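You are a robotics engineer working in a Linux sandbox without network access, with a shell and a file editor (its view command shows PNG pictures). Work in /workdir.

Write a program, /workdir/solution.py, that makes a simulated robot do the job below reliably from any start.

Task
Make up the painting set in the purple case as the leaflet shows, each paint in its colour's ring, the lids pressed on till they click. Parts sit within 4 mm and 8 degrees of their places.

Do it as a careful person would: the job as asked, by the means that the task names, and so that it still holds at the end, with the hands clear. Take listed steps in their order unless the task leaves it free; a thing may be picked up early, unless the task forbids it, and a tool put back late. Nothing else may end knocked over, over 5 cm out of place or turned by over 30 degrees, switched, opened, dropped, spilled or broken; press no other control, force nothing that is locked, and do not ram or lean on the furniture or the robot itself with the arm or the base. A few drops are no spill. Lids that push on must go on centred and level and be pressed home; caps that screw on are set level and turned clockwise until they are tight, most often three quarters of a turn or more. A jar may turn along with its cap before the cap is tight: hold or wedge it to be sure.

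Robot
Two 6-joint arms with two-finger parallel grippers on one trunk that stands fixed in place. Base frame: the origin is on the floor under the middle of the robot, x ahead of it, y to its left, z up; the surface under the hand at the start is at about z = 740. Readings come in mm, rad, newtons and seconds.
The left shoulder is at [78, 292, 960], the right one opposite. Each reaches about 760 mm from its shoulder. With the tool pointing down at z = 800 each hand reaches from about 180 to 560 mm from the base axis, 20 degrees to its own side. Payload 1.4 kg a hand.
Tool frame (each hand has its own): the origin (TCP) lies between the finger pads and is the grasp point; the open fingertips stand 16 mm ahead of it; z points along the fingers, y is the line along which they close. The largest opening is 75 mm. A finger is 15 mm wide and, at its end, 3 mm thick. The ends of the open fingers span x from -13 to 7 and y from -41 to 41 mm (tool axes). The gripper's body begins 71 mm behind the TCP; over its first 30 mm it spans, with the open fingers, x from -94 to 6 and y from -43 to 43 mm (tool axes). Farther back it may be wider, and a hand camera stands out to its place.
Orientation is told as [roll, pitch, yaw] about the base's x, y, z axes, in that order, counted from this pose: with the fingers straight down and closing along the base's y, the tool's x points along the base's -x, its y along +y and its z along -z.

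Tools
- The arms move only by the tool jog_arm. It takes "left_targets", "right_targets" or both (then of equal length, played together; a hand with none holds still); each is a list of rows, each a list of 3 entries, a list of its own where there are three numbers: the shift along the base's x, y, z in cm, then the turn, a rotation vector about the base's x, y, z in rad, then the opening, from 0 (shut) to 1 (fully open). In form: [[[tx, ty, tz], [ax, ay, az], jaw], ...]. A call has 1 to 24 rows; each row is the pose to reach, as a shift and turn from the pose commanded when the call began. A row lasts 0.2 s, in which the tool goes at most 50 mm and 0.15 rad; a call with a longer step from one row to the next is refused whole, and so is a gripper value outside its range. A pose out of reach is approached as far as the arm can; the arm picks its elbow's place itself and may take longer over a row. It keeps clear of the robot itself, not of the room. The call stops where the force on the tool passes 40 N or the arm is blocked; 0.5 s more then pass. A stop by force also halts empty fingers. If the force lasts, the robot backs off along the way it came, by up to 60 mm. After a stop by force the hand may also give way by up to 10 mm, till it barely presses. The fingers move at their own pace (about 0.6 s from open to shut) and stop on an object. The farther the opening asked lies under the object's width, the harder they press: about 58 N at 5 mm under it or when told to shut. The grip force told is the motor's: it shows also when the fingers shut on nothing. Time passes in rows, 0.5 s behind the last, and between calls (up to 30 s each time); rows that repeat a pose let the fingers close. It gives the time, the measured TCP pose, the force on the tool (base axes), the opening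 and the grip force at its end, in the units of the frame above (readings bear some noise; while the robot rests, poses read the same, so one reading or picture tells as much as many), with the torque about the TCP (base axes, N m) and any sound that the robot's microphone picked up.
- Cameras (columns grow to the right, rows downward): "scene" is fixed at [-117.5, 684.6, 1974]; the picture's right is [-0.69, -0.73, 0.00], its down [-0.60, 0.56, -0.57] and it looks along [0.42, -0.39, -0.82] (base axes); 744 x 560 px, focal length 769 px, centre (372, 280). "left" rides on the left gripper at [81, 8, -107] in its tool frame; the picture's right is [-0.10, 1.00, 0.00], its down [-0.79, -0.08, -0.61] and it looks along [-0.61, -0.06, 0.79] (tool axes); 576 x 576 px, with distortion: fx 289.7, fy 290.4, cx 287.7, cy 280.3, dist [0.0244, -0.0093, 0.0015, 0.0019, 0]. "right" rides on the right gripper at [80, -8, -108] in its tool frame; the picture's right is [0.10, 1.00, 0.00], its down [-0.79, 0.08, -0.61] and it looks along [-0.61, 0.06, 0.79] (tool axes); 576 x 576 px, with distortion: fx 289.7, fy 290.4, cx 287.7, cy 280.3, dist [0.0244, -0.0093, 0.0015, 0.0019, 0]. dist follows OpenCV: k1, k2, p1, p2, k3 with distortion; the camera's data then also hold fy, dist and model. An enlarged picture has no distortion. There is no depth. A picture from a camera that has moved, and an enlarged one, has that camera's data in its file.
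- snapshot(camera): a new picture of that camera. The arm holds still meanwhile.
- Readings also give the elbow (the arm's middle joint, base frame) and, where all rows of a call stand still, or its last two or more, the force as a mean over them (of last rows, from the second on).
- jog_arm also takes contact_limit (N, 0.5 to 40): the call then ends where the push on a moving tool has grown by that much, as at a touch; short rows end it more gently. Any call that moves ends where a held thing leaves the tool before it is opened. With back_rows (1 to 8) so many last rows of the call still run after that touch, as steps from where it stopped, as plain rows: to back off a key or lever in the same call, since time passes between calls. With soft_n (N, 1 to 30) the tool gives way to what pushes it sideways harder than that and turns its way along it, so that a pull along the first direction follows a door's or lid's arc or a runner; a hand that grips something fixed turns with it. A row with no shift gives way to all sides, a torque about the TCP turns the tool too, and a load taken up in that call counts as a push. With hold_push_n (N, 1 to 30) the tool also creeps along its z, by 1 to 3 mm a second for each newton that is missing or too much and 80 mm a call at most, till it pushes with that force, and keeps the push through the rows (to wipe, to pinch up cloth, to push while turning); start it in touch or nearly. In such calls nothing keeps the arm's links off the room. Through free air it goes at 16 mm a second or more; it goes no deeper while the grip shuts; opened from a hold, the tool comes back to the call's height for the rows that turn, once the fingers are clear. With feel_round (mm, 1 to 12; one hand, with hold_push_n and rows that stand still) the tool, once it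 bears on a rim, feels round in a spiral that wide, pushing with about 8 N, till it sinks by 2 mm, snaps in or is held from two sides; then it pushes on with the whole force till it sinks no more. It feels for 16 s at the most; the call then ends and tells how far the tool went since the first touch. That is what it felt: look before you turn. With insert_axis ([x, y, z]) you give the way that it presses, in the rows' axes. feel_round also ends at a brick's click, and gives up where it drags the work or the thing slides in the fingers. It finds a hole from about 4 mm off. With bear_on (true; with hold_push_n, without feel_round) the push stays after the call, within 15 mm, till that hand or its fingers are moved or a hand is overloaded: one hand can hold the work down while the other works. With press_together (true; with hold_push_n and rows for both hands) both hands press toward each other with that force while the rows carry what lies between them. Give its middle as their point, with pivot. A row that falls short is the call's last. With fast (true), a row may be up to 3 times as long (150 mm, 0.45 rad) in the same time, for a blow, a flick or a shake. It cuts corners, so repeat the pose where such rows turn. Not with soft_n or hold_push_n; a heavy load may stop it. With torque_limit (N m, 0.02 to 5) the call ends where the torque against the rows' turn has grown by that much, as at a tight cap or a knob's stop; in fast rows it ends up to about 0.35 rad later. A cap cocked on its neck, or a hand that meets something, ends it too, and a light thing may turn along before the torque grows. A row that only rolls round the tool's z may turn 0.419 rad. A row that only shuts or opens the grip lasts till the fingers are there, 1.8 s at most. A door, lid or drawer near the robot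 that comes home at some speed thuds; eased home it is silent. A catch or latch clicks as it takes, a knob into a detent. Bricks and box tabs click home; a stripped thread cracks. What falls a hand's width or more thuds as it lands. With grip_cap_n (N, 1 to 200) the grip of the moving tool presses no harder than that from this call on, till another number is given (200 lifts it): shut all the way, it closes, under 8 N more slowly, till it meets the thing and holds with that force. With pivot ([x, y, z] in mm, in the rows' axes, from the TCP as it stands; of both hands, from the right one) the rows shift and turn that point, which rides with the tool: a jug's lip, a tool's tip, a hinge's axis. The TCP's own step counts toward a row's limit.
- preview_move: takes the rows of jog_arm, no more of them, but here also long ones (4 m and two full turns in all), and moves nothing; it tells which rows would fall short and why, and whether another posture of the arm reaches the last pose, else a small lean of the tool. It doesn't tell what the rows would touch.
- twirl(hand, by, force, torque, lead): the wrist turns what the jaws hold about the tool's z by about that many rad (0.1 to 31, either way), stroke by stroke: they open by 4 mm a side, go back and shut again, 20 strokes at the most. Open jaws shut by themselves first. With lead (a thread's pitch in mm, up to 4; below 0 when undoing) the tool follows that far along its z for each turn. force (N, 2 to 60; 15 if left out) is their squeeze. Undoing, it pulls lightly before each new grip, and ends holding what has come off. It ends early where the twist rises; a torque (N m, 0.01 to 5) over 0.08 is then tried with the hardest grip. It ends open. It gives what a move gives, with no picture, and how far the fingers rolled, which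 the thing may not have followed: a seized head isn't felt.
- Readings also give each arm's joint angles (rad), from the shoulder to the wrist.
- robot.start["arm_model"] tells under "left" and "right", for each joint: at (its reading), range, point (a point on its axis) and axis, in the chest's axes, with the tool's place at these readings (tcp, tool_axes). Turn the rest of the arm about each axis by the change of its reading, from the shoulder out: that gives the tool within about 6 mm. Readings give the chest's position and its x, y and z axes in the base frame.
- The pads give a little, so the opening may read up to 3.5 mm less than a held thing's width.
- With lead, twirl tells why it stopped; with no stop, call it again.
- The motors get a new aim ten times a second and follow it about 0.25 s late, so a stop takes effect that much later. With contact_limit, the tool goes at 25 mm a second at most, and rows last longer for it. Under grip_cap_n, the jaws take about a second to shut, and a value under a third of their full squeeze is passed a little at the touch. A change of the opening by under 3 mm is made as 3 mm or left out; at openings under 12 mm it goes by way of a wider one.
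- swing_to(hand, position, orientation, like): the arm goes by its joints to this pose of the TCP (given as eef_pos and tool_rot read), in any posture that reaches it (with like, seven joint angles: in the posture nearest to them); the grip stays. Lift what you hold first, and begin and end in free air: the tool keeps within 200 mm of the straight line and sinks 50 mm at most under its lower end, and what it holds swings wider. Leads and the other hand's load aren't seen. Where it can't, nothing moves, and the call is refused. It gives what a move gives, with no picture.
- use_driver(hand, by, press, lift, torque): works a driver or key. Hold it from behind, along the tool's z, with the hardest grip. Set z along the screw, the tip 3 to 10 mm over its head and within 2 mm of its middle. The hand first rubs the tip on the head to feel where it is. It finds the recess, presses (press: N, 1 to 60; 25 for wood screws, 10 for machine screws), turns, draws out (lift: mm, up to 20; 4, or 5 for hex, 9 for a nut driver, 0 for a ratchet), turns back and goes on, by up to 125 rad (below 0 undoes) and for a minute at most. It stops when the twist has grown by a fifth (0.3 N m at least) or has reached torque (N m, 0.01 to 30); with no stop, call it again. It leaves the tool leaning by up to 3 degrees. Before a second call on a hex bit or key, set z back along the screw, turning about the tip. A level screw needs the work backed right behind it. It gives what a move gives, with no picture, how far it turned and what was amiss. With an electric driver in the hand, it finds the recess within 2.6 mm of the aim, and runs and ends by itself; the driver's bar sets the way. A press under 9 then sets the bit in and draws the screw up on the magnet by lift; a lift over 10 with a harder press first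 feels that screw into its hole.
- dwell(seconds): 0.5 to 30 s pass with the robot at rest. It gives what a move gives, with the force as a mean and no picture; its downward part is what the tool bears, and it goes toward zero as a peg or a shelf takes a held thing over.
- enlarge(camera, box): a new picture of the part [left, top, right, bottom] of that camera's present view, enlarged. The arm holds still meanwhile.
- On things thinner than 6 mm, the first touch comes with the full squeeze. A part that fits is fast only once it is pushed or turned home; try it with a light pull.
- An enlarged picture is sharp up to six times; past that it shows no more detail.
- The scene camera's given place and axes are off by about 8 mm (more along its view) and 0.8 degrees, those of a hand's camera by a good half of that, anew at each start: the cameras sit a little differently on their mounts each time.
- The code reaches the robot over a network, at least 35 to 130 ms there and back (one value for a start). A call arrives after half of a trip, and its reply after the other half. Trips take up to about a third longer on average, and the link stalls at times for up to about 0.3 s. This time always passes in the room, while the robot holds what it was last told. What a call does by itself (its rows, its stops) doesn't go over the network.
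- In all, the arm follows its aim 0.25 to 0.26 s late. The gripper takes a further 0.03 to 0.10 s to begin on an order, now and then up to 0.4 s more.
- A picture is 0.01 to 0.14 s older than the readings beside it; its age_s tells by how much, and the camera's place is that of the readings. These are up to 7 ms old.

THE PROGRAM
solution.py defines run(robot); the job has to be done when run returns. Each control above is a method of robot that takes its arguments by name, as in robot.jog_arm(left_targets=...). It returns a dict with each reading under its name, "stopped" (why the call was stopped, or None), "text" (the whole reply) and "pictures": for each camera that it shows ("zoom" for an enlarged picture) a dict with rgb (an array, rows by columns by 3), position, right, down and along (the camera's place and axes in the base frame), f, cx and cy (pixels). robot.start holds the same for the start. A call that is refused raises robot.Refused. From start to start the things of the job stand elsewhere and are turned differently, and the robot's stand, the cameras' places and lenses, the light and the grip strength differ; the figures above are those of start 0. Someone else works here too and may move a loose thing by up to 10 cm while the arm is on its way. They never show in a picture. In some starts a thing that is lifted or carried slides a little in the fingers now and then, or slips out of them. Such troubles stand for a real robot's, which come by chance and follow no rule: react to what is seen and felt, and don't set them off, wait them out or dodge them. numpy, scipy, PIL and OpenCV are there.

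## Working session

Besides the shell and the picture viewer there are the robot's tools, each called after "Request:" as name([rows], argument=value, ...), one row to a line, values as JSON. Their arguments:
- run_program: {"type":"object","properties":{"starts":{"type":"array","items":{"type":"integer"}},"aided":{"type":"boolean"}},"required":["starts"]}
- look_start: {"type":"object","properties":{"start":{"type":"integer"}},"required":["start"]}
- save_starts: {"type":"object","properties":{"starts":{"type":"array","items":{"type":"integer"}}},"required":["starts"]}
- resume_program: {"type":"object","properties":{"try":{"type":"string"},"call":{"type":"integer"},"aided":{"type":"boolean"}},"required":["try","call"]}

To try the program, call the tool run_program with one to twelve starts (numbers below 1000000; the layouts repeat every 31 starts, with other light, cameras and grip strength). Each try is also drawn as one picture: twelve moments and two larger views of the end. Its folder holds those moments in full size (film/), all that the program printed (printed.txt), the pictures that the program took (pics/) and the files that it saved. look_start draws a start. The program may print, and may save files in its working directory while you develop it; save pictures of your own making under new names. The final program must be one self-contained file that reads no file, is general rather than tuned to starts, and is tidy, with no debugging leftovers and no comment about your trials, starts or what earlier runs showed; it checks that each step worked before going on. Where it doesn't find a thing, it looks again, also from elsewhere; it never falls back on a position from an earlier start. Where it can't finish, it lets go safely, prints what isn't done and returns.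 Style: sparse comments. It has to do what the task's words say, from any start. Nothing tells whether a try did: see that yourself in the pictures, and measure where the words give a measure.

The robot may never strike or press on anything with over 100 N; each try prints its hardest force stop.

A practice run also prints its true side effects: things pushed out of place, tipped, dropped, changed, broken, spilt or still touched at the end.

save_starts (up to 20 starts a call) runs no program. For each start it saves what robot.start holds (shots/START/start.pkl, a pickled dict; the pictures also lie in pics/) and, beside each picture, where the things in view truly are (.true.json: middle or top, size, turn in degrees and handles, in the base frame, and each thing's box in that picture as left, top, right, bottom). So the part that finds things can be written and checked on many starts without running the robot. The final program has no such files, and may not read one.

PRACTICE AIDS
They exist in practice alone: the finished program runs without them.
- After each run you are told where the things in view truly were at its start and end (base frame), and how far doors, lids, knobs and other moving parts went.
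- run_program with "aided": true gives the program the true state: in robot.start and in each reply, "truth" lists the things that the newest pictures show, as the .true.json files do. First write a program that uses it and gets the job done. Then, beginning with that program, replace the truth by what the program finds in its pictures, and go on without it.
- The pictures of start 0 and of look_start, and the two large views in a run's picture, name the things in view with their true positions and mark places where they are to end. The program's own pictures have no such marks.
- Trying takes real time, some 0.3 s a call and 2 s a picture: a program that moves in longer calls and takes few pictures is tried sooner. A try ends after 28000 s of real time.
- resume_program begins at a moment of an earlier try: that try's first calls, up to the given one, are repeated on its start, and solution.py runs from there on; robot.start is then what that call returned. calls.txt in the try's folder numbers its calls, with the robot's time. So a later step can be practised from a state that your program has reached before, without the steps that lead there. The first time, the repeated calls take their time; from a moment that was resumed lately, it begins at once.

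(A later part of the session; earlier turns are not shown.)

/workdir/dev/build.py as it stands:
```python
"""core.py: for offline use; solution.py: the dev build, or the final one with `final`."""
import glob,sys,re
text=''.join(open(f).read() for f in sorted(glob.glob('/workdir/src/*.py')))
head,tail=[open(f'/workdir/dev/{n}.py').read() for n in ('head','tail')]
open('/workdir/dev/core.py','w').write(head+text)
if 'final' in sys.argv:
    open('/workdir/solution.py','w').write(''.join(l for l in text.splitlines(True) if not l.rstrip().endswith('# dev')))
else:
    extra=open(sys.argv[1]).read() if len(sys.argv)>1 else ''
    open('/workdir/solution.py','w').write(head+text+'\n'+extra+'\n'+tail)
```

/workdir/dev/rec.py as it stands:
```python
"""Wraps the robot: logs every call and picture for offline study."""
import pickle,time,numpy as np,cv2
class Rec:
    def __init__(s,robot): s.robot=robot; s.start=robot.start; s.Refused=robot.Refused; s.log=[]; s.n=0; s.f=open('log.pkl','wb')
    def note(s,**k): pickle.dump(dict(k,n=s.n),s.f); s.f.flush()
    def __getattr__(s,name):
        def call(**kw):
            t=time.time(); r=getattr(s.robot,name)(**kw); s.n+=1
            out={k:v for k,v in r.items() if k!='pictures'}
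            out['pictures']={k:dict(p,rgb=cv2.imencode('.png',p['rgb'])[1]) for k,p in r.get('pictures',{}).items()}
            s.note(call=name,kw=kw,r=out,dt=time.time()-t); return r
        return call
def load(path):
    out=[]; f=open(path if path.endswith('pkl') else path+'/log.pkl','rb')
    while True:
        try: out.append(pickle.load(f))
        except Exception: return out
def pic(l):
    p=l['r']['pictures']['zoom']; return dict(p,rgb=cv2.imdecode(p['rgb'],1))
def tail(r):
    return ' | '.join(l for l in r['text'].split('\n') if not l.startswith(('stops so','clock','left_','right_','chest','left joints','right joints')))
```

```bash
cd /workdir; cat src/36_parts.py
```

```text
class Upright:
    """A part with upright walls, in its own frame: z from its foot, turned as it lies in the case."""
    GRID = 0.25

    def __init__(self, name, rim, height, rounding, symmetry):
        self.name, self.height, self.rounding, self.symmetry = name, height, rounding, symmetry
        self.spin = 0 if symmetry else 2
        self.rim = resample(rim, 1.5)
        self.out = outward(self.rim)
        self.radius = norm(self.rim).max()
        self.layers = [("wall", lifted(self.rim, z)) for z in np.linspace(0, height - rounding / 2, 7)]
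        self.layers.append(("white", self.layers[-1][1]))
        inside = np.zeros((320, 320), np.uint8)
        cv2.fillPoly(inside, [np.round((rim / self.GRID + 159.5) * 16).astype(np.int32)], 1, shift=4)
        self.depth = cv2.distanceTransform(inside, cv2.DIST_L2, 5) * self.GRID

    def blocks(self, P, eye):
        """Whether the lines of sight through the points P pass through the part."""
        z = np.linspace(0.1, self.height - 0.1, 40)
        d = P - eye
        d[:, 2] = np.minimum(d[:, 2], -0.05 * norm(d[:, :2]))
        xy = P[:, None, :2] + d[:, None, :2] * ((z - P[:, 2:]) / d[:, 2:])[..., None]
        inset = self.rounding - np.sqrt(self.rounding ** 2 - np.maximum(z - self.height + self.rounding, 0) ** 2)
        return (sample(self.depth, xy / self.GRID + 159.5) > inset + 0.3).any(1)

    def edges(self, eye):
        """The outline as seen from eye: points, tangents, inward directions and the colours inside."""
        if eye[2] < 0:
            mirror, top = np.array([1, 1, -1]), UP * self.height
            P, along, inward, tints = Upright.edges(self, eye * mirror + top)
            return P * mirror + top, along * mirror, inward * mirror, tints
        N = lifted(self.out, 0)
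        along, r = np.cross(UP, N), self.rounding
        centre = lifted(self.rim, self.height - r) - r * N
        ray = unit(centre - eye)
        away = (ray * N).sum(1)
        top = unit(N * abs(ray[:, 2:]) + UP * abs(away)[:, None])
        near = away < 0
        P = np.where(near[:, None], lifted(self.rim, 0), centre + r * top)
        N = np.where(near[:, None], unit(N - UP), top)
        grazing = np.flatnonzero(near != np.roll(near, 1))
        for z in np.arange(2, self.height - r, 1.5):
            P = np.r_[P, lifted(self.rim[grazing], z)]
            N, along = np.r_[N, lifted(self.out[grazing], 0)], np.r_[along, np.tile(UP, (len(grazing), 1))]
        free = ~self.blocks(P + 0.6 * N, eye)
        return P[free], along[free], -N[free], np.zeros((free.sum(), 3))

    def creases(self, eye):
        return self.edges(eye)[:2]


class Pot(Upright):
    LABEL, NECK, MOUTH, PAINT = 0.9, 21.0, 13.33, 27.7

    def __init__(self, colour):
        super().__init__(colour, circle(15, 96), 30.0, 1.6, 0)
        hue = "red" if colour == "pink" else colour
        self.layers = [(hue if z < self.NECK else "wall", lifted(self.rim, z)) for z in (0, 7, 14, 20, 21, 25, 30)]
        self.layers += [("white", lifted(self.rim, 30)), (hue, lifted(circle(12.8), 29.3))]

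    def edges(self, eye):
        P, along, inward, tints = super().edges(eye)
        P[:, 2] = np.maximum(P[:, 2], self.LABEL)
        tints[P[:, 2] < self.NECK] = TINT[self.name]
        N = lifted(circle(1, 56), 0)
        facing = (N * unit(eye * [1, 1, 0])).sum(1)
        band = (facing > 0.3) & (norm(eye[:2]) > 0.2 * eye[2])
        mouth = N * self.MOUTH + UP * np.where(facing > 0, 30, self.PAINT)[:, None]
        steep = eye[2] - 30 > np.where(facing > 0, 0.1, 0.6) * norm(eye[:2])
        more = np.r_[(N * 15 + UP * self.NECK)[band], mouth[steep]]
        around = np.cross(UP, unit(more * [1, 1, 0]))
        into = np.where(more[:, 2:] == self.NECK, -UP, np.cross(UP, around))
        return (np.r_[P, more], np.r_[along, around], np.r_[inward, into],
                np.r_[tints, np.tile(TINT[self.name], (len(more), 1))])

    def creases(self, eye):
        P, along = turned_lines(eye, 15, (self.LABEL, self.NECK, 29), ((14.1, 30), (self.MOUTH, 30)))
        paint = lifted(circle(self.MOUTH, 72), self.PAINT)
        at_mouth = paint + (eye - paint) * (30 - self.PAINT) / max(eye[2] - self.PAINT, 1)
        paint = paint[norm(at_mouth[:, :2]) < self.MOUTH - 0.5]
        return np.r_[P, paint], np.r_[along, unit(np.cross(UP, paint))]


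class Lid(Upright):
    def __init__(self):
        super().__init__("lid", circle(17.5, 96), 11.7, 1.3, 0)


def turned_lines(eye, radius, levels, on_top):
    """The lines on a round part that show from eye, as points and tangents."""
    N = lifted(circle(1, 72), 0)
    near = N[N @ unit(eye * [1, 1, 0]) > 0.35]
    rings = [near * radius + z * UP for z in levels] + [N * r + z * UP for r, z in on_top if eye[2] > z + 8]
    P = np.concatenate(rings)
    turn_off = np.arccos(min(radius / norm(eye[:2]), 1))
    z = np.arange(levels[0] + 1, levels[-1], 1.0)
    sides = np.concatenate([radius * rz(a) @ unit(eye * [1, 1, 0]) + z[:, None] * UP for a in (turn_off, -turn_off)])
    return np.r_[P, sides], np.r_[unit(np.cross(UP, P)), np.tile(UP, (len(sides), 1))]


class Brush:
    """Lies along y with its bristles ahead."""
    name, symmetry, spin, height, radius = "brush", 1, 1, 10.0, 63.0
    END, FERRULE, BRISTLES, TIP, BLUNT = -62.5, 25.0, 43.0, 62.5, 3.7
    AXIS = np.array([0.0, 1.0, 0.0])

    def __init__(self):
        self.rim = resample(np.array([[5, self.END], [5, self.TIP], [-5, self.TIP], [-5, self.END]]), 2.5)
        self.out = outward(self.rim)
        spans = (("red", self.END, self.FERRULE), ("grey", self.FERRULE, self.BRISTLES), ("tan", self.BRISTLES, 60))
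        self.layers = [(hue, np.array([[w, a, z], [w, b, z], [-w, b, z], [-w, a, z]]))
                       for w, z in ((3.5, 1.5), (5, 5), (3.5, 8.5)) for hue, a, b in spans]

    def ring(self, eye, y, radius, side):
        """The half of a ring round the brush that faces eye, or with side -1 the other: points and tangents."""
        N = np.insert(circle(1, 40), 1, 0, axis=1)
        N = N[side * N @ unit((eye - [0, 0, 5]) * [1, 0, 1]) > 0.4]
        return radius * N + [0, y, 5], np.cross(N, self.AXIS)

    def edges(self, eye):
        y = np.arange(self.END + 3, self.FERRULE - 1, 2.0)
        centre = vec(0, np.r_[y, y], 5)
        N = unit(np.cross(centre - eye, self.AXIS)) * np.repeat([1, -1], len(y))[:, None]
        collar = self.ring(eye, self.FERRULE, 5, 1)
        end = self.ring(eye, self.END, self.BLUNT, np.sign(eye[1] - self.END))
        P, along = np.r_[centre + 5 * N, collar[0], end[0]], np.r_[np.tile(self.AXIS, (len(N), 1)), collar[1], end[1]]
        inward = np.r_[-N, np.tile(-self.AXIS, (len(collar[0]), 1)), np.tile(self.AXIS, (len(end[0]), 1))]
        return P, along, inward, np.tile(TINT["handle"], (len(P), 1))

    def creases(self, eye):
        return [np.r_[a, b] for a, b in zip(self.edges(eye), self.ring(eye, self.BRISTLES, 5, 1))]

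    def head_shows(self, view, cam, T):
        """How much the ferrule and the bristles stand out from what lies beside them; middling where hidden."""
        centre = apply(T, vec(0, np.arange(self.FERRULE + 3, self.TIP - 6), 5))
        aside = 8 * unit(np.cross(centre - cam[:3, 3], T[:3, 1]))
        u = view.project(cam, np.array([centre, centre + aside, centre - aside]))
        logs = sample(view.log, u)
        return np.where(view.shows(u).all(0), norm(logs[1:] - logs[0]).min(0).clip(0, 0.4), 0.15).mean()

    def right_way_round(self, view, cam, T):
        other = T @ flat(0, self.END + self.FERRULE, np.pi, 0)
        return other if self.head_shows(view, cam, other) > self.head_shows(view, cam, T) + 0.05 else T


class Sunk:
    """A part of which only what stands above a level shows."""

    def __init__(self, model, depth):
        self.whole, self.depth, self.name, self.spin, self.height = model, depth, model.name, model.spin, model.height

    def edges(self, eye):
        return self.above(self.whole.edges(eye))

    def creases(self, eye):
        return self.above(self.whole.creases(eye))

    def above(self, lines):
        return [a[lines[0][:, 2] > self.depth] for a in lines]


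def shrunk(P, by):
    P = resample(P, 0.5)
    Q = P - by * outward(P)
    return Q[norm(Q[:, None] - P).min(1) > by - 0.03]


MODELS = {name: Upright(name, shrunk(outline(POCKETS[name]), 1.0), height, rounding, symmetry)
          for name, height, rounding, symmetry in (("star", 16.7, 2.4, 5), ("butterfly", 16.1, 2.0, 1),
                                                   ("daisy", 16.1, 2.7, 6), ("frog", 16.7, 2.0, 1),
                                                   ("heart", 18.4, 1.8, 1), ("paw", 15.9, 1.7, 1))}
MODELS.update({colour: Pot(colour) for colour in PAINTS})
MODELS.update(lid=Lid(), brush=Brush())


def body_points(model):
    return np.r_[lifted(model.rim[::2], 0), lifted(model.rim[::2], model.height)]


def middle_of(model, T):
    return apply(T, UP * model.height / 2)


def resting(model, R):
    """The poses of a part turned by R, with its middle over the origin and its lowest point level with it."""
    low = (R[..., 2, :] @ body_points(model).T).min(-1)
    return pose(-vec(R[..., 0, 2] * model.height / 2, R[..., 1, 2] * model.height / 2, low), R)


def off_white(logs, white):
    d = logs - white
    return np.hypot(greenness(d), 0.25 * (d[..., 0] - d[..., 2]))


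def hue_maps(logs, white):
    """For each hue, from -1 to 1, how much the pixels look like it."""
    c, light = chroma(logs - white), (logs - white).mean(-1)
    plain = (0.085 - off_white(logs, white)) / 0.04
    maps = {"white": np.minimum(plain, (light + 0.95) / 0.15), "grey": plain + 0.5,
            "tan": np.minimum((c[..., 0] - c[..., 2] - 0.12) / 0.1, (c[..., 0] - c[..., 1] + 0.02) / 0.03)}
    maps["wall"] = np.maximum(maps["white"], np.minimum(maps["tan"], (0.6 - c[..., 0] + c[..., 2]) / 0.1).clip(-1, 0.5))
    for hue, tint, least in (("red", "handle", 0.2), ("yellow", "yellow", 0.6), ("green", "green", 0.33),
                             ("blue", "blue", 0.3)):
        amount = c @ unit(TINT[tint])
        maps[hue] = np.minimum((amount - least) / 0.08, (amount / (norm(c) + 1e-6) - 0.82) / 0.06)
    return {hue: m.clip(-1, 1).astype(np.float32) for hue, m in maps.items()}


def match(view, cam, spot, choices, span, lean=np.eye(3)):
    """Slides silhouettes over the picture round a spot. Gives (score, model, pose), the best first."""
    middle = np.r_[spot[:2], spot[2] + 8]
    centre, scale = view.project(cam, middle), view.f / max((middle - cam[:3, 3]) @ cam[:3, 2], 30)
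    half = int(max(model.radius for model, _ in choices) * 1.25 + 14)
    steps = np.arange(-half - span, half + span + 1)
    u = centre + scale * vec(*np.meshgrid(steps, steps))
    shown = view.shows(u)
    maps = {hue: m * shown for hue, m in hue_maps(sample(view.log, u), view.white).items()}
    found = []
    for model, yaw in choices:
        T = pose(spot) @ resting(model, lean @ rz(yaw))
        hues = sorted({hue for hue, _ in model.layers})
        drawn = np.zeros((2 * half + 1, 2 * half + 1), np.uint8)
        for hue, P in model.layers:
            corners = ((view.project(cam, apply(T, P)) - centre) / scale + half).clip(-999, 999)
            cv2.fillPoly(drawn, [np.round(corners * 8).astype(np.int32)], hues.index(hue) + 1, shift=3)
        score = sum(cv2.matchTemplate(maps[hue], (drawn == i + 1).astype(np.float32), cv2.TM_CCORR)
                    for i, hue in enumerate(hues))
        _, best, _, at = cv2.minMaxLoc(score)
        T[:3, 3] += view.ground(cam, centre + scale * (np.array(at) - span), middle[2]) - middle
        found.append((best, model, T))
    return sorted(found, key=lambda f: -f[0])


class Fit:
    """A part's pose fitted to its edges in a picture, with the share of the visible edge that agrees."""

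    def __init__(self, view, cam, model, guess, prior, reaches=(4, 2.5, 1.5, 1), start=None):
        self.model, self.pose = model, guess if start is None else start
        self.share, self.shown, self.crisp = 0.0, 0.0, 0.0
        self.points = np.zeros((0, 2))  # dev
        scale = view.f / max((guess[:3, 3] - cam[:3, 3]) @ cam[:3, 2], 30)
        axis = np.r_[0, 0, 0, guess[:3, model.spin]] * bool(model.spin)
        self.guess, self.prior, self.unspun = guess, prior, 1e6 * np.outer(axis, axis)
        prior = prior + self.unspun
        for reach in reaches:
            eye = inv(self.pose) @ cam
            P, along, inward, tints = model.edges(eye[:3, 3])
            u, n = view.normals(eye, P, along, inward)
            shown = view.shows(u) & view.shows(u - 3 * n)
            if shown.sum() < 12:
                self.share = 0.0
                return
            P, u, n, tints = apply(self.pose, P[shown]), u[shown], n[shown], tints[shown]
            pixels = max(round(reach * scale), 3)
            offset, strength, _, _ = scan(view, u, n, pixels, lambda c: self.likeness(c, tints, view.white))
            ok = (strength > 0.025) & view.shows(u + (offset[:, None] - 2) * n)
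            g = view.slopes(cam, P[ok], n[ok])
            x, _, r = robust_step(np.c_[g, np.cross(P[ok] - self.pose[:3, 3], g)], offset[ok], prior,
                                  between(self.pose, guess), max(0.6, 0.25 * scale, pixels / 5))
            self.pose = nudged(self.pose, x)
            self.share = np.exp(-0.5 * (r / max(0.8, 0.45 * scale)) ** 2).sum() / len(u)
            self.shown = shown.mean()
            self.points = u[ok] + offset[ok, None] * n[ok]  # dev

    def sharpen(self, view, cam, prior=None):
        """Moves the pose onto the sharpest lines nearby, trying several distances from the camera.

        The height of a figure's top is fitted too, as its relief shows in the outline."""
        prior = np.pad((self.prior if prior is None else prior) + self.unspun, (0, 1))
        prior[6, 6], x = 1.5 if self.model.name in FIGURES else 1e4, np.zeros(7)
        for ranges in ((0, -1.5, 1.5, -3, 3, -5, 5), (0,)):
            eye, middle = inv(self.pose) @ cam, middle_of(self.model, self.pose)
            scale = view.f / ((middle - cam[:3, 3]) @ cam[:3, 2])
            P, along = self.model.creases(eye[:3, 3])
            u, n = view.normals(eye, P, along, along)
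            shown = view.shows(u)
            if shown.sum() < 12:
                return self
            top, P, u, n = P[shown, 2] > self.model.height / 2, apply(self.pose, P[shown]), u[shown], n[shown]
            offsets, weights = ridges(view, u, n, max(1.1 * scale, 3))
            g = view.slopes(cam, P, n)
            J = np.c_[g, np.cross(P - self.pose[:3, 3], g), top * (g @ self.pose[:3, 2])]
            pull, tries, taller = np.r_[between(self.pose, self.guess), 0], [], x[6]
            for further in ranges:
                x = np.r_[further * unit(middle - cam[:3, 3]), 0, 0, 0, taller]
                for spread in np.maximum(scale * np.array([0.22, 0.15, 0.1, 0.07, 0.07, 0.07]), 0.5):
                    near = weights * np.exp(-0.5 * ((offsets - (J @ x)[:, None]) / spread) ** 2)
                    w = near / (near.sum(1, keepdims=True) + 0.15) / (2 * spread) ** 2
                    x = np.linalg.solve(J.T * w.sum(1) @ J + prior, J.T @ (w * offsets).sum(1) + prior @ pull)
                tries.append((np.log1p(near.sum(1) / 0.15).sum() / 4 - 0.5 * (x - pull) @ prior @ (x - pull), x))
            x = max(tries, key=lambda t: t[0])[1]
            self.pose = nudged(self.pose, x[:6])
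            left = (offsets - (J @ x)[:, None]) / max(0.2 * scale, 0.7)
            self.crisp = (weights * np.exp(-0.5 * left ** 2)).max(1).mean()
        return self

    @staticmethod
    def likeness(logs, tints, white):
        pale = 0.3 * np.minimum((logs - white).mean(-1) + 0.7, 0) - np.minimum(off_white(logs, white), 0.3)
        coloured = 0.4 * ((logs - white) * unit(tints)[:, None]).sum(-1)
        return np.where(tints.any(1)[:, None], coloured, pale)


LYING = stiffness([15, 15, 3], [1.5, 1.5, 15])
ASKEW = stiffness([15, 15, 4], [9, 9, 15])
FAR_OFF = stiffness([15, 15, 0.1], [0.5, 0.5, 15])


def paint_of(view, cam, T):
    """Tells red from pink by the deepest colour, as glare pales the paint."""
    side = 15 * unit(apply(inv(T), cam[:3, 3]) * [1, 1, 0])
    label, depth = np.array([rz(a) @ side + z * UP for a in (-0.5, 0, 0.5) for z in (8, 12, 16)]), 0
    for P in (lifted(circle(7, 12), 28), label):
        u = view.project(cam, apply(T, P))
        logs = sample(view.log, u[None])[0]
        depth = max(depth, np.median((logs[:, 0] - logs[:, 1]) * view.shows(u)))
    return "red" if depth > 0.92 else "pink"


def face_agrees(view, cam, model, T):
    """Whether the face that shows in a close-up may be the right one: a lid's top and a figure's foot are plain."""
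    lid, rise = model.name == "lid", unit(cam[:3, 3] - middle_of(model, T)) @ T[:3, 2]
    if not (lid or model.name in FIGURES) or abs(rise) < 0.4:
        return True
    P = vec(*np.mgrid[-32:32:0.5, -32:32:0.5], (rise > 0) * model.height)
    u = view.project(cam, apply(T, P))
    inside = (sample(model.depth, P / model.GRID + 159.5) > 3) & view.shows(u)
    if inside.sum() < 1000:
        return True
    light = np.dstack([sample(view.log, u).mean(-1) * inside, inside])
    fine, broad = [np.divide(*cv2.GaussianBlur(light, (0, 0), blur)[inside].T) for blur in (1, 4)]
    rough, (least, most) = np.percentile(abs(fine - broad), 95), (0.025, 0.042) if lid else (0.013, 0.035)
    note("rough", model.name, rise, rough * 1000)  # dev
    return rough < most if (rise > 0) == lid else rough > least


def best_fit(view, cam, spot, choices, span, prior, lean):
    view = view.about(cam, spot, 70)
    fits, found = [], match(view, cam, spot, choices, span, lean)
    for score, model, T in found:
        if score < max(60, 0.7 * found[0][0]) or len(fits) == (2 if slant(lean) else 4):
            break
        turns = [yaw_of(f.pose[:3, :3].T @ T[:3, :3]) for f in fits if f.model is model]
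        if all(abs(wrap(a, 2 * np.pi / max(model.symmetry, 1))) > 16 * DEG for a in turns):
            fits.append(Fit(view, cam, model, T, prior))
            fits[-1].merit = fits[-1].share + 0.5 * score / found[0][0]
    best = max(fits, key=lambda f: f.merit, default=None)
    if best is None or best.share < 0.6 or best.shown < 0.5:
        return None
    if best.model.name in ("red", "pink"):
        best.model = MODELS[paint_of(view, cam, best.pose)]
    if best.model.name == "brush":
        best.pose = best.model.right_way_round(view, cam, best.pose)
    return best


def turns_of(model):
    period = 360 / model.symmetry if model.symmetry else 1
    return [(model, a * DEG) for a in np.arange(0, period, 12)]


UPRIGHTS = [c for name, model in MODELS.items() if name not in ("pink", "brush") for c in turns_of(model)]
LEANS = [rz(a * DEG) @ ry(b * DEG) for a in range(0, 360, 30) for b in (35, 55, 90)] + [ry(np.pi)]


def detect(view, cam, low, high, skip, fit_at):
    """All the parts that show between two corners of the table, but for spots that `skip` turns down."""
    step = 2.0
    logs, shown, P = view.plan_view(cam, TABLE + 14, low, high, step)
    maps = {hue: np.where(shown, m, -1).astype(np.float32) for hue, m in hue_maps(logs, view.white).items()}
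    reach = norm(vec(*np.mgrid[-30:31, -30:31])) * step
    spot, ring = [m.astype(np.float32) / m.sum() for m in (reach <= 11, abs(reach - 52) < 8)]
    thing = cv2.filter2D(np.max([maps[hue] for hue in ("white", "red", "yellow", "green", "blue")], 0), -1, spot)
    bare = shown & (table_green(logs) | (logs.mean(-1) < view.light - 0.8))
    thing[cv2.filter2D((bare - 0.25 * shown).astype(np.float32), -1, ring) < 0] = -1
    thing = cv2.GaussianBlur(thing, (0, 0), 3)
    fits = []
    for _ in range(40):
        i = np.unravel_index(thing.argmax(), thing.shape)
        if thing[i] < 0.25:
            break
        fit = None if skip(P[i]) else fit_at(view, P[i][:2], UPRIGHTS, 16)
        thing[norm(P - P[i]) < 22] = -1
        if fit and not any(norm(f.pose[:2, 3] - fit.pose[:2, 3]) < 20 for f in fits):
            fits.append(fit)
            thing[norm(P[..., :2] - fit.pose[:2, 3]) < fit.model.radius + 6] = -1
    count, labels = cv2.connectedComponents((maps["red"] > 0).astype(np.uint8))
    for label in range(1, count):
        points = P[labels == label]
        if 80 < len(points) < 600 and not skip(points.mean(0)):
            middle, (w, h), angle = cv2.minAreaRect(points[:, :2].astype(np.float32))
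            if max(w, h) > 50 and min(w, h) < 35:
                yaw = angle * DEG + (w > h) * np.pi / 2
                fits.append(fit_at(view, np.array(middle), [(MODELS["brush"], yaw + a) for a in (0, np.pi)], 35))
    return [f for f in fits if f]
```

```bash
cd /workdir; cat src/55_world.py; cat src/10_base.py
```

```text
COUNTS = {"lid": len(PAINTS), "brush": len(SLOTS)}
LID_ON, BRUSH_REST = FLOOR + 20.5, 12.0


def home(model, place):
    """Where a part ends, in the case's frame."""
    return flat(*{**FIGURES, **PAINTS, **SLOTS}[place], 0, LID_ON if model.name == "lid" else FLOOR)


class Part:
    """`pose` is None while it is not known where the part lies; `near` is where it was last."""

    def __init__(self, model):
        self.model, self.pose, self.place, self.near = model, None, None, None
        self.setbacks, self.tried = 0, []

    def lose(self):
        if self.pose is not None:
            self.near, self.pose, self.place = self.xy, None, None

    @property
    def xy(self):
        return self.pose[:2, 3]

    @property
    def range(self):
        return min(norm(self.xy - root(hand)[:2]) for hand in SIDE)

    def wariness(self, T):
        """A cost for tool poses that are turned like those which have failed on this part."""
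        return sum(3 * np.exp(10 * ((T[:, :3, :3] * R).sum((1, 2)) - 3)) for R in self.tried)


def level(T, z=None):
    return flat(*T[:2, 3], yaw_of(T), T[2, 3] if z is None else z)


def upset(T):
    """Whether a part at T leans too far to be taken in the usual way."""
    return slant(T) > 27


def settled(T):
    return T if upset(T) else level(T)


def rectangle(x0, x1, y0, y1):
    return np.array([[x0, y0, 0], [x1, y0, 0], [x1, y1, 0], [x0, y1, 0]], float)


def disc(radius):
    n = int(radius)
    return (norm(vec(*np.mgrid[-n:n + 1, -n:n + 1])) <= radius).astype(np.uint8)


class World:
    """The table as seen so far: its bare places, the leaflet, the brushes' rest and the parts."""
    LOW, HIGH, CELL = np.array([0.0, -800.0]), np.array([1100.0, 900.0]), 2.0

    def __init__(self, cal):
        self.cal, self.rests, self.leaflet = cal, {}, None
        self.kit = [Part(model) for name, model in MODELS.items() for _ in range(COUNTS.get(name, 1))]
        self.grid = vec(*np.meshgrid(*[np.arange(a, b, self.CELL) for a, b in zip(self.LOW, self.HIGH)]))
        self.seen, self.green, self.pale, self.dark = np.zeros((4,) + self.grid.shape[:2], bool)
        self.mat = np.zeros(self.grid.shape[:2], np.float32)

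    @property
    def parts(self):
        return [p for p in self.kit if p.pose is not None]

    def cell(self, P):
        return (P[..., :2] - self.LOW) / self.CELL

    def on_case(self, P, margin=0.0):
        case = self.cal.case()
        return (abs((P[..., :2] - case[:2, 3]) @ case[:2, :2]) < [160 + margin, 104 + margin]).all(-1)

    def behind_leaflet(self, P):
        if self.leaflet is None:
            return np.full(P.shape[:-1], -1.0)
        Q = (P[..., :2] - self.leaflet[:2, 3]) @ self.leaflet[:2, :2]
        return np.where(abs(Q[..., 1]) < 215, Q[..., 0], -1.0)

    def chart(self, view, cam):
        logs, shown, P = view.plan_view(cam, TABLE, self.LOW, self.HIGH, self.CELL)
        shown &= norm(P[..., :2] - cam[:2, 3]) < 2.2 * (cam[2, 3] - TABLE)
        light, plain = logs.mean(-1) - view.light, abs(greenness(logs) - 0.02) < 0.065
        self.seen |= shown
        self.green |= shown & table_green(logs)
        self.pale |= shown & plain & (light > -0.7)
        self.dark |= shown & plain & (light < -0.8)
        dark = cv2.morphologyEx((self.dark & ~self.green).astype(np.float32), cv2.MORPH_OPEN, disc(5))
        self.mat = 3 * cv2.morphologyEx(dark, cv2.MORPH_CLOSE, disc(20))

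    def unseen(self, xy):
        """How many cells round a spot have not shown in any picture."""
        return (~self.seen & (norm(self.grid - xy) < 150)).sum()

    def find_leaflet(self):
        """Its foot is the long border between the table and paper behind the case."""
        side = (self.pale & ~self.green).astype(np.float32)[::2, ::2] - self.green[::2, ::2]
        P = self.grid[::2, ::2]
        d = P - self.cal.case()[:2, 3]
        allowed = (d[..., 0] > 120) & (d[..., 0] < 420) & (abs(d[..., 1]) < 160)
        best = 0.45
        for yaw in np.arange(-14, 15, 2) * DEG:
            Q = vec(*np.meshgrid(np.arange(-80, 81, 4), np.arange(-240, 241, 4))) @ rz(yaw)[:2, :2]
            paper = (Q[..., 0] > 0) & (abs(Q[..., 1]) < 210)
            template = ((2 * paper - 1) * (abs(Q) < [18, 230]).all(-1)).astype(np.float32)
            score = cv2.filter2D(side, -1, template / abs(template).sum()) * allowed
            if score.max() > best:
                best, self.leaflet = score.max(), flat(*P.reshape(-1, 2)[score.argmax()], yaw)

    def grounds(self, model, xy):
        """The heights at which the foot of a part may lie here, the likeliest first."""
        if self.on_case(xy):
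            under = [(p.model, self.pose_of(p)) for p in self.parts if p.place]
            return [TABLE + FOAM] + [T[2, 3] + m.height for m, T in under if norm(T[:2, 3] - xy) < 22]
        z = TABLE + float(sample(self.mat, self.cell(xy)[None, None])[0, 0])
        return [TABLE + BRUSH_REST, z] if model.name == "brush" else [z]

    def ground(self, model, T):
        return min(self.grounds(model, T[:2, 3]), key=lambda z: abs(z - T[2, 3]))

    def heights(self, without=None):
        """How high things stand over the table, cell by cell."""
        H = np.maximum(self.mat, (1.8 * self.behind_leaflet(self.grid)).clip(0, 320).astype(np.float32))

        def draw(T, P, height):
            cv2.fillPoly(H, [np.round(self.cell(apply(T, P)) * 8).astype(np.int32)], float(height), shift=3)

        for T in self.rests.values():
            draw(T, rectangle(-22, 22, -45, 51), 5)
            draw(T, rectangle(-22, 22, -40, -26), 14)
            draw(T, rectangle(-22, 22, 28, 42), 14)
        case = self.cal.case()
        draw(case, rectangle(-160, 160, -104, 104), RIM)
        draw(case, rectangle(-153, 153, -97, 97), FOAM)
        for slot in SLOTS:
            draw(case, lifted(CASE.holes[slot], 0), FLOOR)
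        for part in sorted(self.parts, key=lambda p: self.pose_of(p)[2, 3] + p.model.height):
            if part is not without:
                T = self.pose_of(part)
                draw(T, lifted(part.model.rim, 0), T[2, 3] - TABLE + part.model.height + 1)
        return H

    def pose_of(self, part):
        return self.cal.case() @ home(part.model, part.place) if part.place else part.pose

    def clearance(self, H, P):
        """The least height of each set of points over the map H."""
        i = self.cell(P).round().astype(int)
        under = H[i[..., 1].clip(0, H.shape[0] - 1), i[..., 0].clip(0, H.shape[1] - 1)]
        return (P[..., 2] - TABLE - under).min(-1)

    def bare_spots(self, H, radius):
        bare = cv2.morphologyEx(self.green.astype(np.uint8), cv2.MORPH_CLOSE, disc(16)) & (H == 0)
        room = cv2.distanceTransform(bare.astype(np.uint8), cv2.DIST_L2, 5)[::5, ::5] * self.CELL
        P = self.grid[::5, ::5]
        room[(P[..., 0] > 660) | (abs(P[..., 1]) > 600)] = 0
        spots = []
        while room.max() > radius:
            spots.append(P.reshape(-1, 2)[np.minimum(room, radius + 35).argmax()])
            room[norm(P - spots[-1]) < 45] = 0
        return np.reshape(spots, (-1, 2))

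    def loose(self, name=None):
        return [p for p in self.parts if not p.place and name in (None, p.model.name)]

    def lost(self, name=None):
        return [p for p in self.kit if p.pose is None and name in (None, p.model.name)]

    def places(self, name):
        """The places that are ready for such a part."""
        taken = [p.place for p in self.kit if p.model.name == name]
        pots = [p.place for p in self.kit if p.place and p.model.name in PAINTS]
        return [p for p in {"brush": SLOTS, "lid": pots}.get(name, [name]) if p not in taken]

    def put(self, part, T):
        """Takes note of where a part lies, and of the rest under a brush."""
        part.pose = settled(T)
        if part.model.name == "brush" and not self.on_case(part.xy, 20) and T[2, 3] > TABLE + BRUSH_REST - 4:
            self.rests[part] = part.pose

    def absorb(self, fit):
        """Takes a sighting as the known part nearest to it, or as one that was missing."""
        T, name = fit.pose, fit.model.name
        here = [p for p in self.loose() if norm(p.xy - T[:2, 3]) < (30 if p.model is fit.model else 20)]
        same = [p for p in here if p.model is fit.model] + self.lost(name)
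        if name not in COUNTS and fit.share > 0.7:
            same += self.loose(name)
        if same:
            for part in here:
                part.lose()
            self.put(same[0], T)
"""Makes up the painting set: figures, brushes and pots into the case, then the lids.

The cameras and arms are calibrated against the case. Each part is found by its outline, sighted again between the
fingers and over its place, edged in and looked at. Lengths are in mm; poses are 4 x 4 matrices."""
import contextlib
import copy
import functools
import itertools

import numpy as np
import cv2
from scipy.spatial.transform import Rotation

TABLE = 740.0
SIDE = {"left": 1.0, "right": -1.0}
DOWN = np.diag([-1.0, 1.0, -1.0])
DEG = np.pi / 180
UP = np.array([0.0, 0.0, 1.0])


def turn(axis, a):
    R = np.zeros(np.shape(a) + (3, 3))
    i, j = (axis + 1) % 3, (axis + 2) % 3
    R[..., axis, axis] = 1
    R[..., i, i] = R[..., j, j] = np.cos(a)
    R[..., j, i], R[..., i, j] = np.sin(a), -np.sin(a)
    return R


def rx(a):
    return turn(0, a)


def ry(a):
    return turn(1, a)


def rz(a):
    return turn(2, a)


def expm(v):
    return cv2.Rodrigues(np.asarray(v, float))[0]


def logm(R):
    return Rotation.from_matrix(R).as_rotvec()


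def vec(*parts):
    return np.stack(np.broadcast_arrays(*parts), -1).astype(float)


def pose(p=(0, 0, 0), R=np.eye(3)):
    T = np.zeros(np.broadcast_shapes(np.shape(p)[:-1], R.shape[:-2]) + (4, 4))
    T[..., :3, :3], T[..., :3, 3], T[..., 3, 3] = R, p, 1
    return T


def flat(x, y, yaw=0.0, z=TABLE):
    return pose(vec(x, y, z), rz(yaw))


def raised(T, dz):
    return pose(vec(0, 0, dz)) @ T


def inv(T):
    R = T[..., :3, :3].swapaxes(-1, -2)
    return pose(-(R @ T[..., :3, 3:])[..., 0], R)


def apply(T, P):
    if T.ndim == 2:
        return np.asarray(P) @ T[:3, :3].T + T[:3, 3]
    return np.asarray(P) @ T[..., :3, :3].swapaxes(-1, -2) + T[..., None, :3, 3]


def nudged(T, x):
    """T shifted by x[:3] and turned about its own origin by x[3:], both in the outer frame."""
    return pose(T[:3, 3] + x[:3], expm(x[3:]) @ T[:3, :3])


def between(A, B):
    return np.r_[B[:3, 3] - A[:3, 3], logm(B[:3, :3] @ A[:3, :3].T)]


def yaw_of(T):
    return np.arctan2(T[..., 1, 0] - T[..., 0, 1], T[..., 0, 0] + T[..., 1, 1])


def slant(T):
    """By how many degrees a pose is off upright."""
    return np.arccos(T[..., 2, 2].clip(-1, 1)) / DEG


def wrap(a, period=2 * np.pi):
    return (a + period / 2) % period - period / 2


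def norm(v):
    return np.linalg.norm(v, axis=-1)


def unit(v):
    return v / (norm(v)[..., None] + 1e-12)


def lifted(P, z):
    return np.c_[P, np.broadcast_to(z, len(P))]


def circle(r, n=48):
    a = np.arange(n) * 2 * np.pi / n
    return r * np.c_[np.cos(a), np.sin(a)]


def resample(P, step):
    Q = np.r_[P, P[:1]]
    s = np.r_[0, np.cumsum(norm(np.diff(Q, axis=0)))]
    t = np.linspace(0, s[-1], int(round(s[-1] / step)), endpoint=False)
    return np.c_[np.interp(t, s, Q[:, 0]), np.interp(t, s, Q[:, 1])]


def outward(P):
    t = unit(np.roll(P, -1, 0) - np.roll(P, 1, 0))
    return np.c_[t[:, 1], -t[:, 0]]


def outline(text):
    return np.array(text.split(), float).reshape(-1, 2) / 10
```

```bash
cd /workdir; ls runs | tail -20; grep -n -E "rough|closer|scan" runs/042_start137/notes.txt | head -40; cat dev/un.py; cat dev/rp.py
```

```text
040_start138
040_start139
040_start142
040_start24
041_start137
041_start140
041_start143
041_start144
041_start146
041_start147
041_start148
041_start149
041_start151
041_start154
041_start155
041_start159
042_start125
042_start126
042_start137
042_start146
12:[40] scan scene lost ['star', 'butterfly', 'daisy', 'frog', 'heart', 'paw', 'red', 'yellow', 'blue', 'pink', 'lid', 'lid', 'lid', 'brush', 'brush']
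13:[40] scan scene lost ['star', 'butterfly', 'daisy', 'frog', 'heart', 'paw', 'red', 'yellow', 'blue', 'pink', 'lid', 'lid', 'lid', 'brush', 'brush']
14:[40] scan scene lost ['butterfly', 'daisy', 'heart', 'red', 'yellow', 'blue', 'pink', 'lid', 'lid', 'lid']
15:[40] scan scene lost ['butterfly', 'daisy', 'heart', 'red', 'yellow', 'lid', 'lid']
16:[40] scan scene lost ['butterfly', 'daisy', 'red', 'yellow', 'lid']
17:[40] scan scene lost ['butterfly', 'red', 'yellow', 'lid']
18:[40] scan scene lost ['butterfly', 'yellow', 'lid']
19:[40] scan scene lost ['butterfly', 'yellow', 'lid']
20:[40] scan scene lost ['butterfly', 'yellow', 'lid']
21:[44] closer lid [337.9  12.2 737.6] ('lid', array([336.5,  13. , 739.3]), np.float64(0.5458329329205704), np.float64(0.9919987008761918)) 0.99
22:[45] closer yellow [ 325.8 -111.6  735.7] ('yellow', array([ 323.8, -109.1,  738.7]), np.float64(0.09921382894971156), np.float64(0.9528991099727938)) 0.95
23:[45] scan left lost ['butterfly']
25:[46] closer butterfly [319.8 158.5 740. ] None 0
26:[51] scan right lost ['butterfly']
28:[52] closer butterfly [ 335.6 -678.5  740. ] None 0
29:[53] closer butterfly [ 321.6 -725.9  740. ] None 0
30:[54] closer butterfly [ 288.5 -800.5  740. ] None 0
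31:[60] closer butterfly [321.3 163.2 734.7] ('butterfly', array([319. , 163.3, 739.4]), np.float64(1.0142974484663783), np.float64(0.8970628207252148)) 0.90
32:[60] scan left lost []
47:[84] closer lid [ 448.8 -174.1  740.9] ('lid', array([ 448.6, -174.2,  752.3]), np.float64(179.94224150938666), np.float64(0.9965995257640312)) 0.88
48:[84] scan right lost []
67:[113] closer lid [ 448.9 -152.   740. ] ('lid', array([ 446.6, -152.7,  739.5]), np.float64(0.5822668730718662), np.float64(0.994959045306972)) 0.99
79:[130] closer paw [370.9   8.  749. ] ('paw', array([375. ,   8.2, 749.8]), np.float64(29.94383004534461), np.float64(0.9008184187039437)) 0.78
80:[130] scan left lost []
113:[167] closer star [351.1 561.2 737.4] ('star', array([350.7, 560.6, 738.3]), np.float64(0.7466365424831612), np.float64(0.903238009994422)) 0.90
114:[167] scan left lost []
"""un.py RUN: notes and true tilts merged"""
import sys,re; sys.path.insert(0,'/workdir/dev')
from rec import *; import glob
d=glob.glob('/workdir/runs/'+sys.argv[1]+'*')[0]; seen={}; ev=[]
lo,hi=(int(sys.argv[2]),int(sys.argv[3])) if len(sys.argv)>2 else (42,9999)
for l in load(d):
    for t in l.get('r',{}).get('truth') or []:
        k=t['name']; v=np.r_[t['centre'],t['tilt']/3]
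        if not any(abs(v-o).max()<4 for o in seen.setdefault(k,[])):
            if seen[k] and (t['centre'][2]<768 or 'lid' not in k) and t['centre'][2]<775: ev.append((l['n'],f"      TRUE {k.split()[-1] if 'pot' not in k or 'lid' in k else k.split()[0]} {t['centre']} tilt {t['tilt']}"))
            seen[k].append(v)
for l in open(d+'/notes.txt'):
    m=re.match(r'\[(\d+)\] (\w+)',l)
    if m and m.group(2) in ('PLAN','SETBACK','closer','upset','gripped','MEND','MENDED','lying','STOP','OUT','rough'): ev.append((int(m.group(1)),re.sub(r'np.float64|array|(?<=\.\d\d)\d+','',l.rstrip())[:150]))
for n,t in sorted(ev,key=lambda e:e[0]):
    if lo<=n<=hi: print(t if t[0]=='[' else f'[{n}]'+t)
"""Replay helpers."""
import sys,glob,pickle; sys.path.insert(0,'/workdir/dev')
from core import *; import core; from rec import *; from mont import mont; from common import *
np.set_printoptions(suppress=True,precision=1,linewidth=190)
def rd(r,h): return pose(r[h+'_eef_pos'],Rotation.from_euler('xyz',r[h+'_tool_rot']).as_matrix()@DOWN)
def qq(r,h): return np.delete(r[h+'_joint angles'],2)
class Run:
    def __init__(s,name):
        s.d=sorted(glob.glob('/workdir/runs/'+name+'*'))[0]; s.all=load(s.d); s.L={l['n']:l for l in s.all if 'call' in l}
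        last={}
        for n in sorted(s.L):
            r=s.L[n]['r']; last.update({k:v for k,v in r.items() if k.startswith(('left','right'))}); r.update(last)
        s.fits=[l for l in s.all if l.get('tag')=='fit']
        n=int(s.d.split('start')[-1]); import json
        j=lambda h:json.load(open(f'{s.d}/pics/000_{h}.json'))
        s.mounts={}
        for l in s.L.values():
            if l['call']=='enlarge' and l['kw']['camera'] in SIDE and l['kw']['camera'] not in s.mounts and l['kw']['box'][2]-l['kw']['box'][0]>570:
                h=l['kw']['camera']; s.mounts[h]=inv(rd(l['r'],h))@given_pose(l['r']['pictures']['zoom'])
    def cal(s,n):
        c=Calibration(s.mounts); f=min(s.fits,key=lambda f:abs(f['n']-n)); c.x=f['x'].copy(); return c
    def view(s,n,cal=None):
        l=s.L[n]; h=l['kw']['camera']; v=View(pic(l),h)
        if h in SIDE: v.q,v.opening=qq(l['r'],h),l['r'][h+'_opening']; hide_gripper(v,(cal or s.cal(n)).mount(h),1.5)
        return v
def aims(R):
    """n -> (hand, list of commanded poses of the rows)"""
    A={}; out={}
    for n in sorted(R.L):
        l=R.L[n]; kw=l['kw']; r=l['r']
        if l['call']=='swing_to':
            h=kw['hand']; A[h]=pose(kw['position'],Rotation.from_euler('xyz',kw['orientation']).as_matrix()@DOWN); out[n]=(h,[A[h]])
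        elif l['call']=='jog_arm':
            h='left' if 'left_targets' in kw else 'right'
            if h not in A: continue
            Ts=[nudged(A[h],np.r_[np.array(a)*10,b]) for a,b,c in kw[h+'_targets']]; out[n]=(h,Ts)
            A[h]=rd(r,h) if r['stopped'] else Ts[-1]
    return out
```

```bash
cd /workdir; cat src/50_rig.py
```

```text
class Setback(Exception):
    """A step did not turn out as planned."""


class Refusal(Setback):
    pass


class Rig:
    """Moves the arms and takes pictures in true, calibrated coordinates.

    The joints are soft: they stop short of their aim by LAG, and a force is made by aiming past the pose.
    Each joint is brought to a fine pose from one known side, from SLACK away."""
    LAG = np.array([2.8, 8.0, 3.0, 2.0, 3.5, 3.0]) / 1000
    SLACK = np.array([14.0, 26.0, 18.0, 18.0, 14.0, 14.0]) / 1000
    CREEP = np.array([1, 0.6, 0.35, 0.17, 0.05, 0])
    GIVE = 1 / np.array([80.0, 75.0, 80.0, 10.0, 10.0, 10.0]) + FLEX

    def __init__(self, robot):
        self.robot, self.pictures, self.clicks = robot, robot.start["pictures"], 0
        self.take(robot.start)
        self.aim, self.jaw = dict(self.read), dict.fromkeys(SIDE, 75.0)
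        self.white = {name: View(picture).white for name, picture in self.pictures.items()}
        self.cal = Calibration({hand: inv(self.read[hand]) @ given_pose(self.pictures[hand]) for hand in SIDE})
        self.way, self.miss = np.ones(6), np.zeros(6)

    def take(self, state):
        self.state = state
        turns = {hand: Rotation.from_euler("xyz", state[hand + "_tool_rot"]).as_matrix() for hand in SIDE}
        self.read = {hand: pose(state[hand + "_eef_pos"], turns[hand] @ DOWN) for hand in SIDE}

    def order(self, control, arguments):
        try:
            self.take(control(**arguments))
        except self.robot.Refused as refusal:
            raise Refusal(f"a move was refused: {refusal}")
        self.clicks += "snap" in self.state["text"]
        return self.state["stopped"]

    def settle(self, hand, stop=None):
        """Takes the aim back to where the arm stands, as a move that was cut short leaves it unknown."""
        self.aim[hand] = self.read[hand]
        with contextlib.suppress(Refusal):
            self.order(self.robot.swing_to, self.posture(hand, inverse(hand, self.aim[hand])[0]))
        if stop:
            raise Setback(stop)

    def q(self, hand):
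        return np.delete(self.state[hand + "_joint angles"], 2)

    def opening(self, hand):
        return self.state[hand + "_opening"]

    def tool(self, hand):
        q = self.q(hand)
        return self.cal.tool(hand, q) @ inv(forward(hand, q)) @ self.read[hand]

    def sent(self, hand):
        return inverse(hand, self.aim[hand])[0]

    def joints(self, hand, T, least=0.3):
        """Joint angles for tool poses, shifted to keep `least` mm of reach, the wrist's range and off the trunk."""
        q, spare = self.cal.joints(hand, T)
        inward = unit((root(hand) - T[..., :3, 3]) * [1, 1, 0])
        ahead = crowding(hand, forward(hand, q), self.opening(hand)).clip(0)
        shift = inward * (least - spare).clip(0)[..., None] + vec(ahead, 0, 0)
        for _ in range(8):
            q = self.cal.joints(hand, pose(shift) @ T)[0]
            shift = shift + inward * 130 * (q[..., 3:4] - HIGH[3]).clip(0)
        return q.clip(LOW, HIGH)

    @staticmethod
    def posture(hand, q):
        T = forward(hand, q)
        return dict(hand=hand, position=T[:3, 3].tolist(), like=np.insert(q, 2, 0).tolist(),
                    orientation=Rotation.from_matrix(T[:3, :3] @ DOWN).as_euler("xyz").tolist())

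    def go(self, hand, q):
        """Goes to a posture through free air, row by row where a swing is refused."""
        try:
            stop = self.order(self.robot.swing_to, self.posture(hand, q))
        except Refusal:
            note("SWING REFUSED")  # dev
            return self.play(hand, np.linspace(self.sent(hand), q, 16))
        self.aim[hand] = forward(hand, q)
        if stop:
            self.settle(hand, stop)

    def play(self, hand, rows, jaws=None, **options):
        """Goes through rows of joint angles."""
        jaws = np.broadcast_to(self.jaw[hand] if jaws is None else jaws, len(rows)).clip(0, 75)
        todo = list(zip(forward(hand, np.clip(rows, LOW, HIGH)), jaws))
        while todo:
            first, aim, targets = self.aim[hand], self.aim[hand], []
            while todo and len(targets) < 24 and norm(between(first, aim)[3:]) < 2.3:
                x, self.jaw[hand] = between(aim, todo[0][0]), todo[0][1]
                steps = int(max(norm(x[:3]) / 49.5, norm(x[3:]) / 0.145)) + 1
                aim, todo = nudged(aim, x / steps), todo[steps == 1:]
                x = between(first, aim)
                targets.append([(x[:3] / 10).tolist(), x[3:].tolist(), float(self.jaw[hand] / 75)])
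            stop = self.order(self.robot.jog_arm, {hand + "_targets": targets, **options})
            self.aim[hand] = aim
            if stop or "out of reach" in self.state["text"]:
                note("STOP" if stop else "OUT OF REACH", self.state["text"][-200:])  # dev
                self.settle(hand, stop)

    def route(self, hand, stations, step):
        """Rows from the present command through true tool poses, eased in and out at each."""
        rows, share = [self.sent(hand)], np.linspace(0, 1, 41)
        stations = [self.tool(hand)] + list(stations)
        room = [np.clip(self.cal.joints(hand, T)[1], 0.3, 12) for T in stations]
        room[1:-1] = np.maximum(room[1:-1], min(room[0], room[-1]) + 2)
        for A, B, ends in zip(stations, stations[1:], zip(room, room[1:])):
            q = self.joints(hand, sweep(hand, A, B, len(share)), np.interp(share, (0, 1), ends))
            starting = (len(rows) == 1) & (abs(q[20] - q[0]) > 0.005)
            lead = np.where(starting, np.sign(q[20] - q[0]) * self.LAG, rows[-1] - q[0])
            q = (q + (1 - share[:, None]) ** 2 * lead).clip(LOW, HIGH)
            dense = forward(hand, q)
            moves = np.array([between(S, T) for S, T in zip(dense, dense[1:])])
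            paces = [norm(moves[:, :3]) / step, norm(moves[:, 3:]) / 0.14, abs(np.diff(q, axis=0)).max(1) / 0.18]
            cost = np.r_[0, np.cumsum(np.max(paces, 0) + 1e-6)]
            k = np.arange(int(cost[-1] + 2.2)) + 0.5
            marks = np.cumsum(np.minimum(np.minimum(k, k[::-1]) / 2.2, 1))
            rows += list(vec(*[np.interp(marks / marks[-1] * cost[-1], cost, c) for c in q.T]))
        return np.array(rows[1:])

    def move(self, hand, *stations, jaw=None, step=45.0, rest=0):
        rows = self.route(hand, stations, step)
        self.play(hand, np.r_[rows, np.tile(rows[-1], (rest, 1))], jaw)

    def arrive(self, hand, *stations, jaw=None, step=45.0):
        """Creeps onto the last pose from the sides that a descent from there keeps; gives whether it got there."""
        q = self.joints(hand, raised(stations[-1], np.array([0, -10])))
        self.way = np.where(q[1] - q[0] < -0.002, -1, 1)
        rows = self.route(hand, stations, step)
        blend = np.linspace(0, 1, min(len(rows), 4) + 1)[1:, None]
        rows[-len(blend):] += blend * self.way * (self.LAG - self.SLACK)
        self.play(hand, np.r_[rows, q[0] + self.way * (self.LAG - self.SLACK * self.CREEP[:, None])], jaw)
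        off = between(self.tool(hand), self.cal.tool(hand, q[0]))
        self.miss = off.clip(-8, 8) * [0.7, 0.7, 0.7, 0, 0, 0]
        return norm(off[:3]) < 15

    def descent(self, hand, T, top):
        """Rows that come straight down onto T from `top` mm above it, after `arrive`."""
        steady = np.linspace(top - 5, 2, max(int(top / 9), 1) + 1)
        heights = np.r_[top - np.array([0, 0, 0.5, 1.5, 3]), steady, 0.5, 0]
        fade = np.r_[1, self.CREEP, np.zeros(len(heights))][:len(heights), None]
        return self.joints(hand, raised(nudged(T, self.miss), heights)) + self.way * (self.LAG - self.SLACK * fade)

    def led(self, rows):
        """Rows that go on from a descent, each joint led by its lag in the way that it turns."""
        way, out = self.way, []
        for before, q in zip(rows, rows[1:]):
            way = np.where(abs(q - before) > 0.002, np.sign(q - before), way)
            out.append(q + way * self.LAG)
        return np.array(out)

    def push(self, hand, q, point, force):
        """The change of aim that makes a point of the tool bear on things with this force, in N."""
        q = q[..., None, :]
        lever = (forward(hand, q + 1e-4 * np.eye(6)) - forward(hand, q)) @ np.r_[point, 1] / 0.1
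        return self.GIVE * (lever[..., :3] @ force[..., None])[..., 0]

    def grip(self, hand, force):
        """Shuts the fingers with the aim taken back to where the arm stands, as their motion frees its joints."""
        self.play(hand, [inverse(hand, self.read[hand])[0]] * 2, [self.jaw[hand], 0], grip_cap_n=force)

    def look(self, name, box=None):
        height, width = self.pictures[name]["rgb"].shape[:2]
        reply = self.robot.enlarge(camera=name, box=[float(b) for b in (box or (0, 0, width, height))])
        view = View(reply["pictures"]["zoom"], name, self.white[name])
        self.white[name] = view.white
        if name == "scene":
            for hand in SIDE:
                hide_arm(view, self.cal.camera(view), self.cal.base(hand) @ np.array(links(hand, self.q(hand))))
        else:
            view.q, view.opening = self.q(name), self.opening(name)
            self.read[name] = view.given @ inv(self.cal.mounts[name])
            hide_gripper(view, self.cal.mount(name), 1.5)
        cam = self.cal.camera(view)
        view.hidden |= behind_platform(cam[:3, 3], view.rays(cam, vec(*np.meshgrid(*map(np.arange, view.size)))))
        return view

    def look_at(self, name, points):
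        """An enlarged picture that takes in these points."""
        p = self.pictures[name]
        cam = nudged(given_pose(p), self.cal.of("scene")) if name == "scene" else \
            self.tool(name) @ self.cal.mount(name)
        v = apply(inv(cam), points)
        size = np.array(p["rgb"].shape[1::-1])
        u = (p["f"] * v[:, :2] / np.maximum(v[:, 2:], 1) + [p["cx"], p["cy"]]).clip(0, size)
        half = size / 2 * max((np.ptp(u, axis=0) / size).max(), 1 / 6)
        middle = ((u.max(0) + u.min(0)) / 2).clip(half, size - half)
        return self.look(name, [*(middle - half), *(middle + half)])
```

```bash
cd /workdir; python3 dev/build.py dev/x_upset.py; cat dev/pp.py | head -30; python3 dev/pp.py 042_start137 3 420 43 46 60; sed -n 20,32p runs/042_start137/notes.txt
```

```text
"""pp.py RUN cols height n n n : montage of the pictures of these calls"""
import sys; sys.path.insert(0,'/workdir/dev')
from rec import *; from mont import mont
import glob
d=sorted(glob.glob('/workdir/runs/'+sys.argv[1]+'*'))[0]; L={l['n']:l for l in load(d) if 'call' in l}
ims=[]
for n in map(int,sys.argv[4:]):
    while 'zoom' not in L[n]['r']['pictures']: n-=1
    im=pic(L[n])['rgb'].copy(); cv2.putText(im,str(n),(5,25),0,.9,(255,255,0),2); ims.append(im)
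mont(ims,cols=int(sys.argv[2]),h=int(sys.argv[3]) or None)
[40] scan scene lost ['butterfly', 'yellow', 'lid']
[44] closer lid [337.9  12.2 737.6] ('lid', array([336.5,  13. , 739.3]), np.float64(0.5458329329205704), np.float64(0.9919987008761918)) 0.99
[45] closer yellow [ 325.8 -111.6  735.7] ('yellow', array([ 323.8, -109.1,  738.7]), np.float64(0.09921382894971156), np.float64(0.9528991099727938)) 0.95
[45] scan left lost ['butterfly']
[45] seated butterfly [ 0.3  2.9 -0. ] [-1.1  0.1 -0.2] 0.11 0.32 -0.54
[46] closer butterfly [319.8 158.5 740. ] None 0
[51] scan right lost ['butterfly']
[51] seated butterfly [0. 0. 0.] [0. 0. 0.] 0.00 0.00 0.00
[52] closer butterfly [ 335.6 -678.5  740. ] None 0
[53] closer butterfly [ 321.6 -725.9  740. ] None 0
[54] closer butterfly [ 288.5 -800.5  740. ] None 0
[60] closer butterfly [321.3 163.2 734.7] ('butterfly', array([319. , 163.3, 739.4]), np.float64(1.0142974484663783), np.float64(0.8970628207252148)) 0.90
[60] scan left lost []
```

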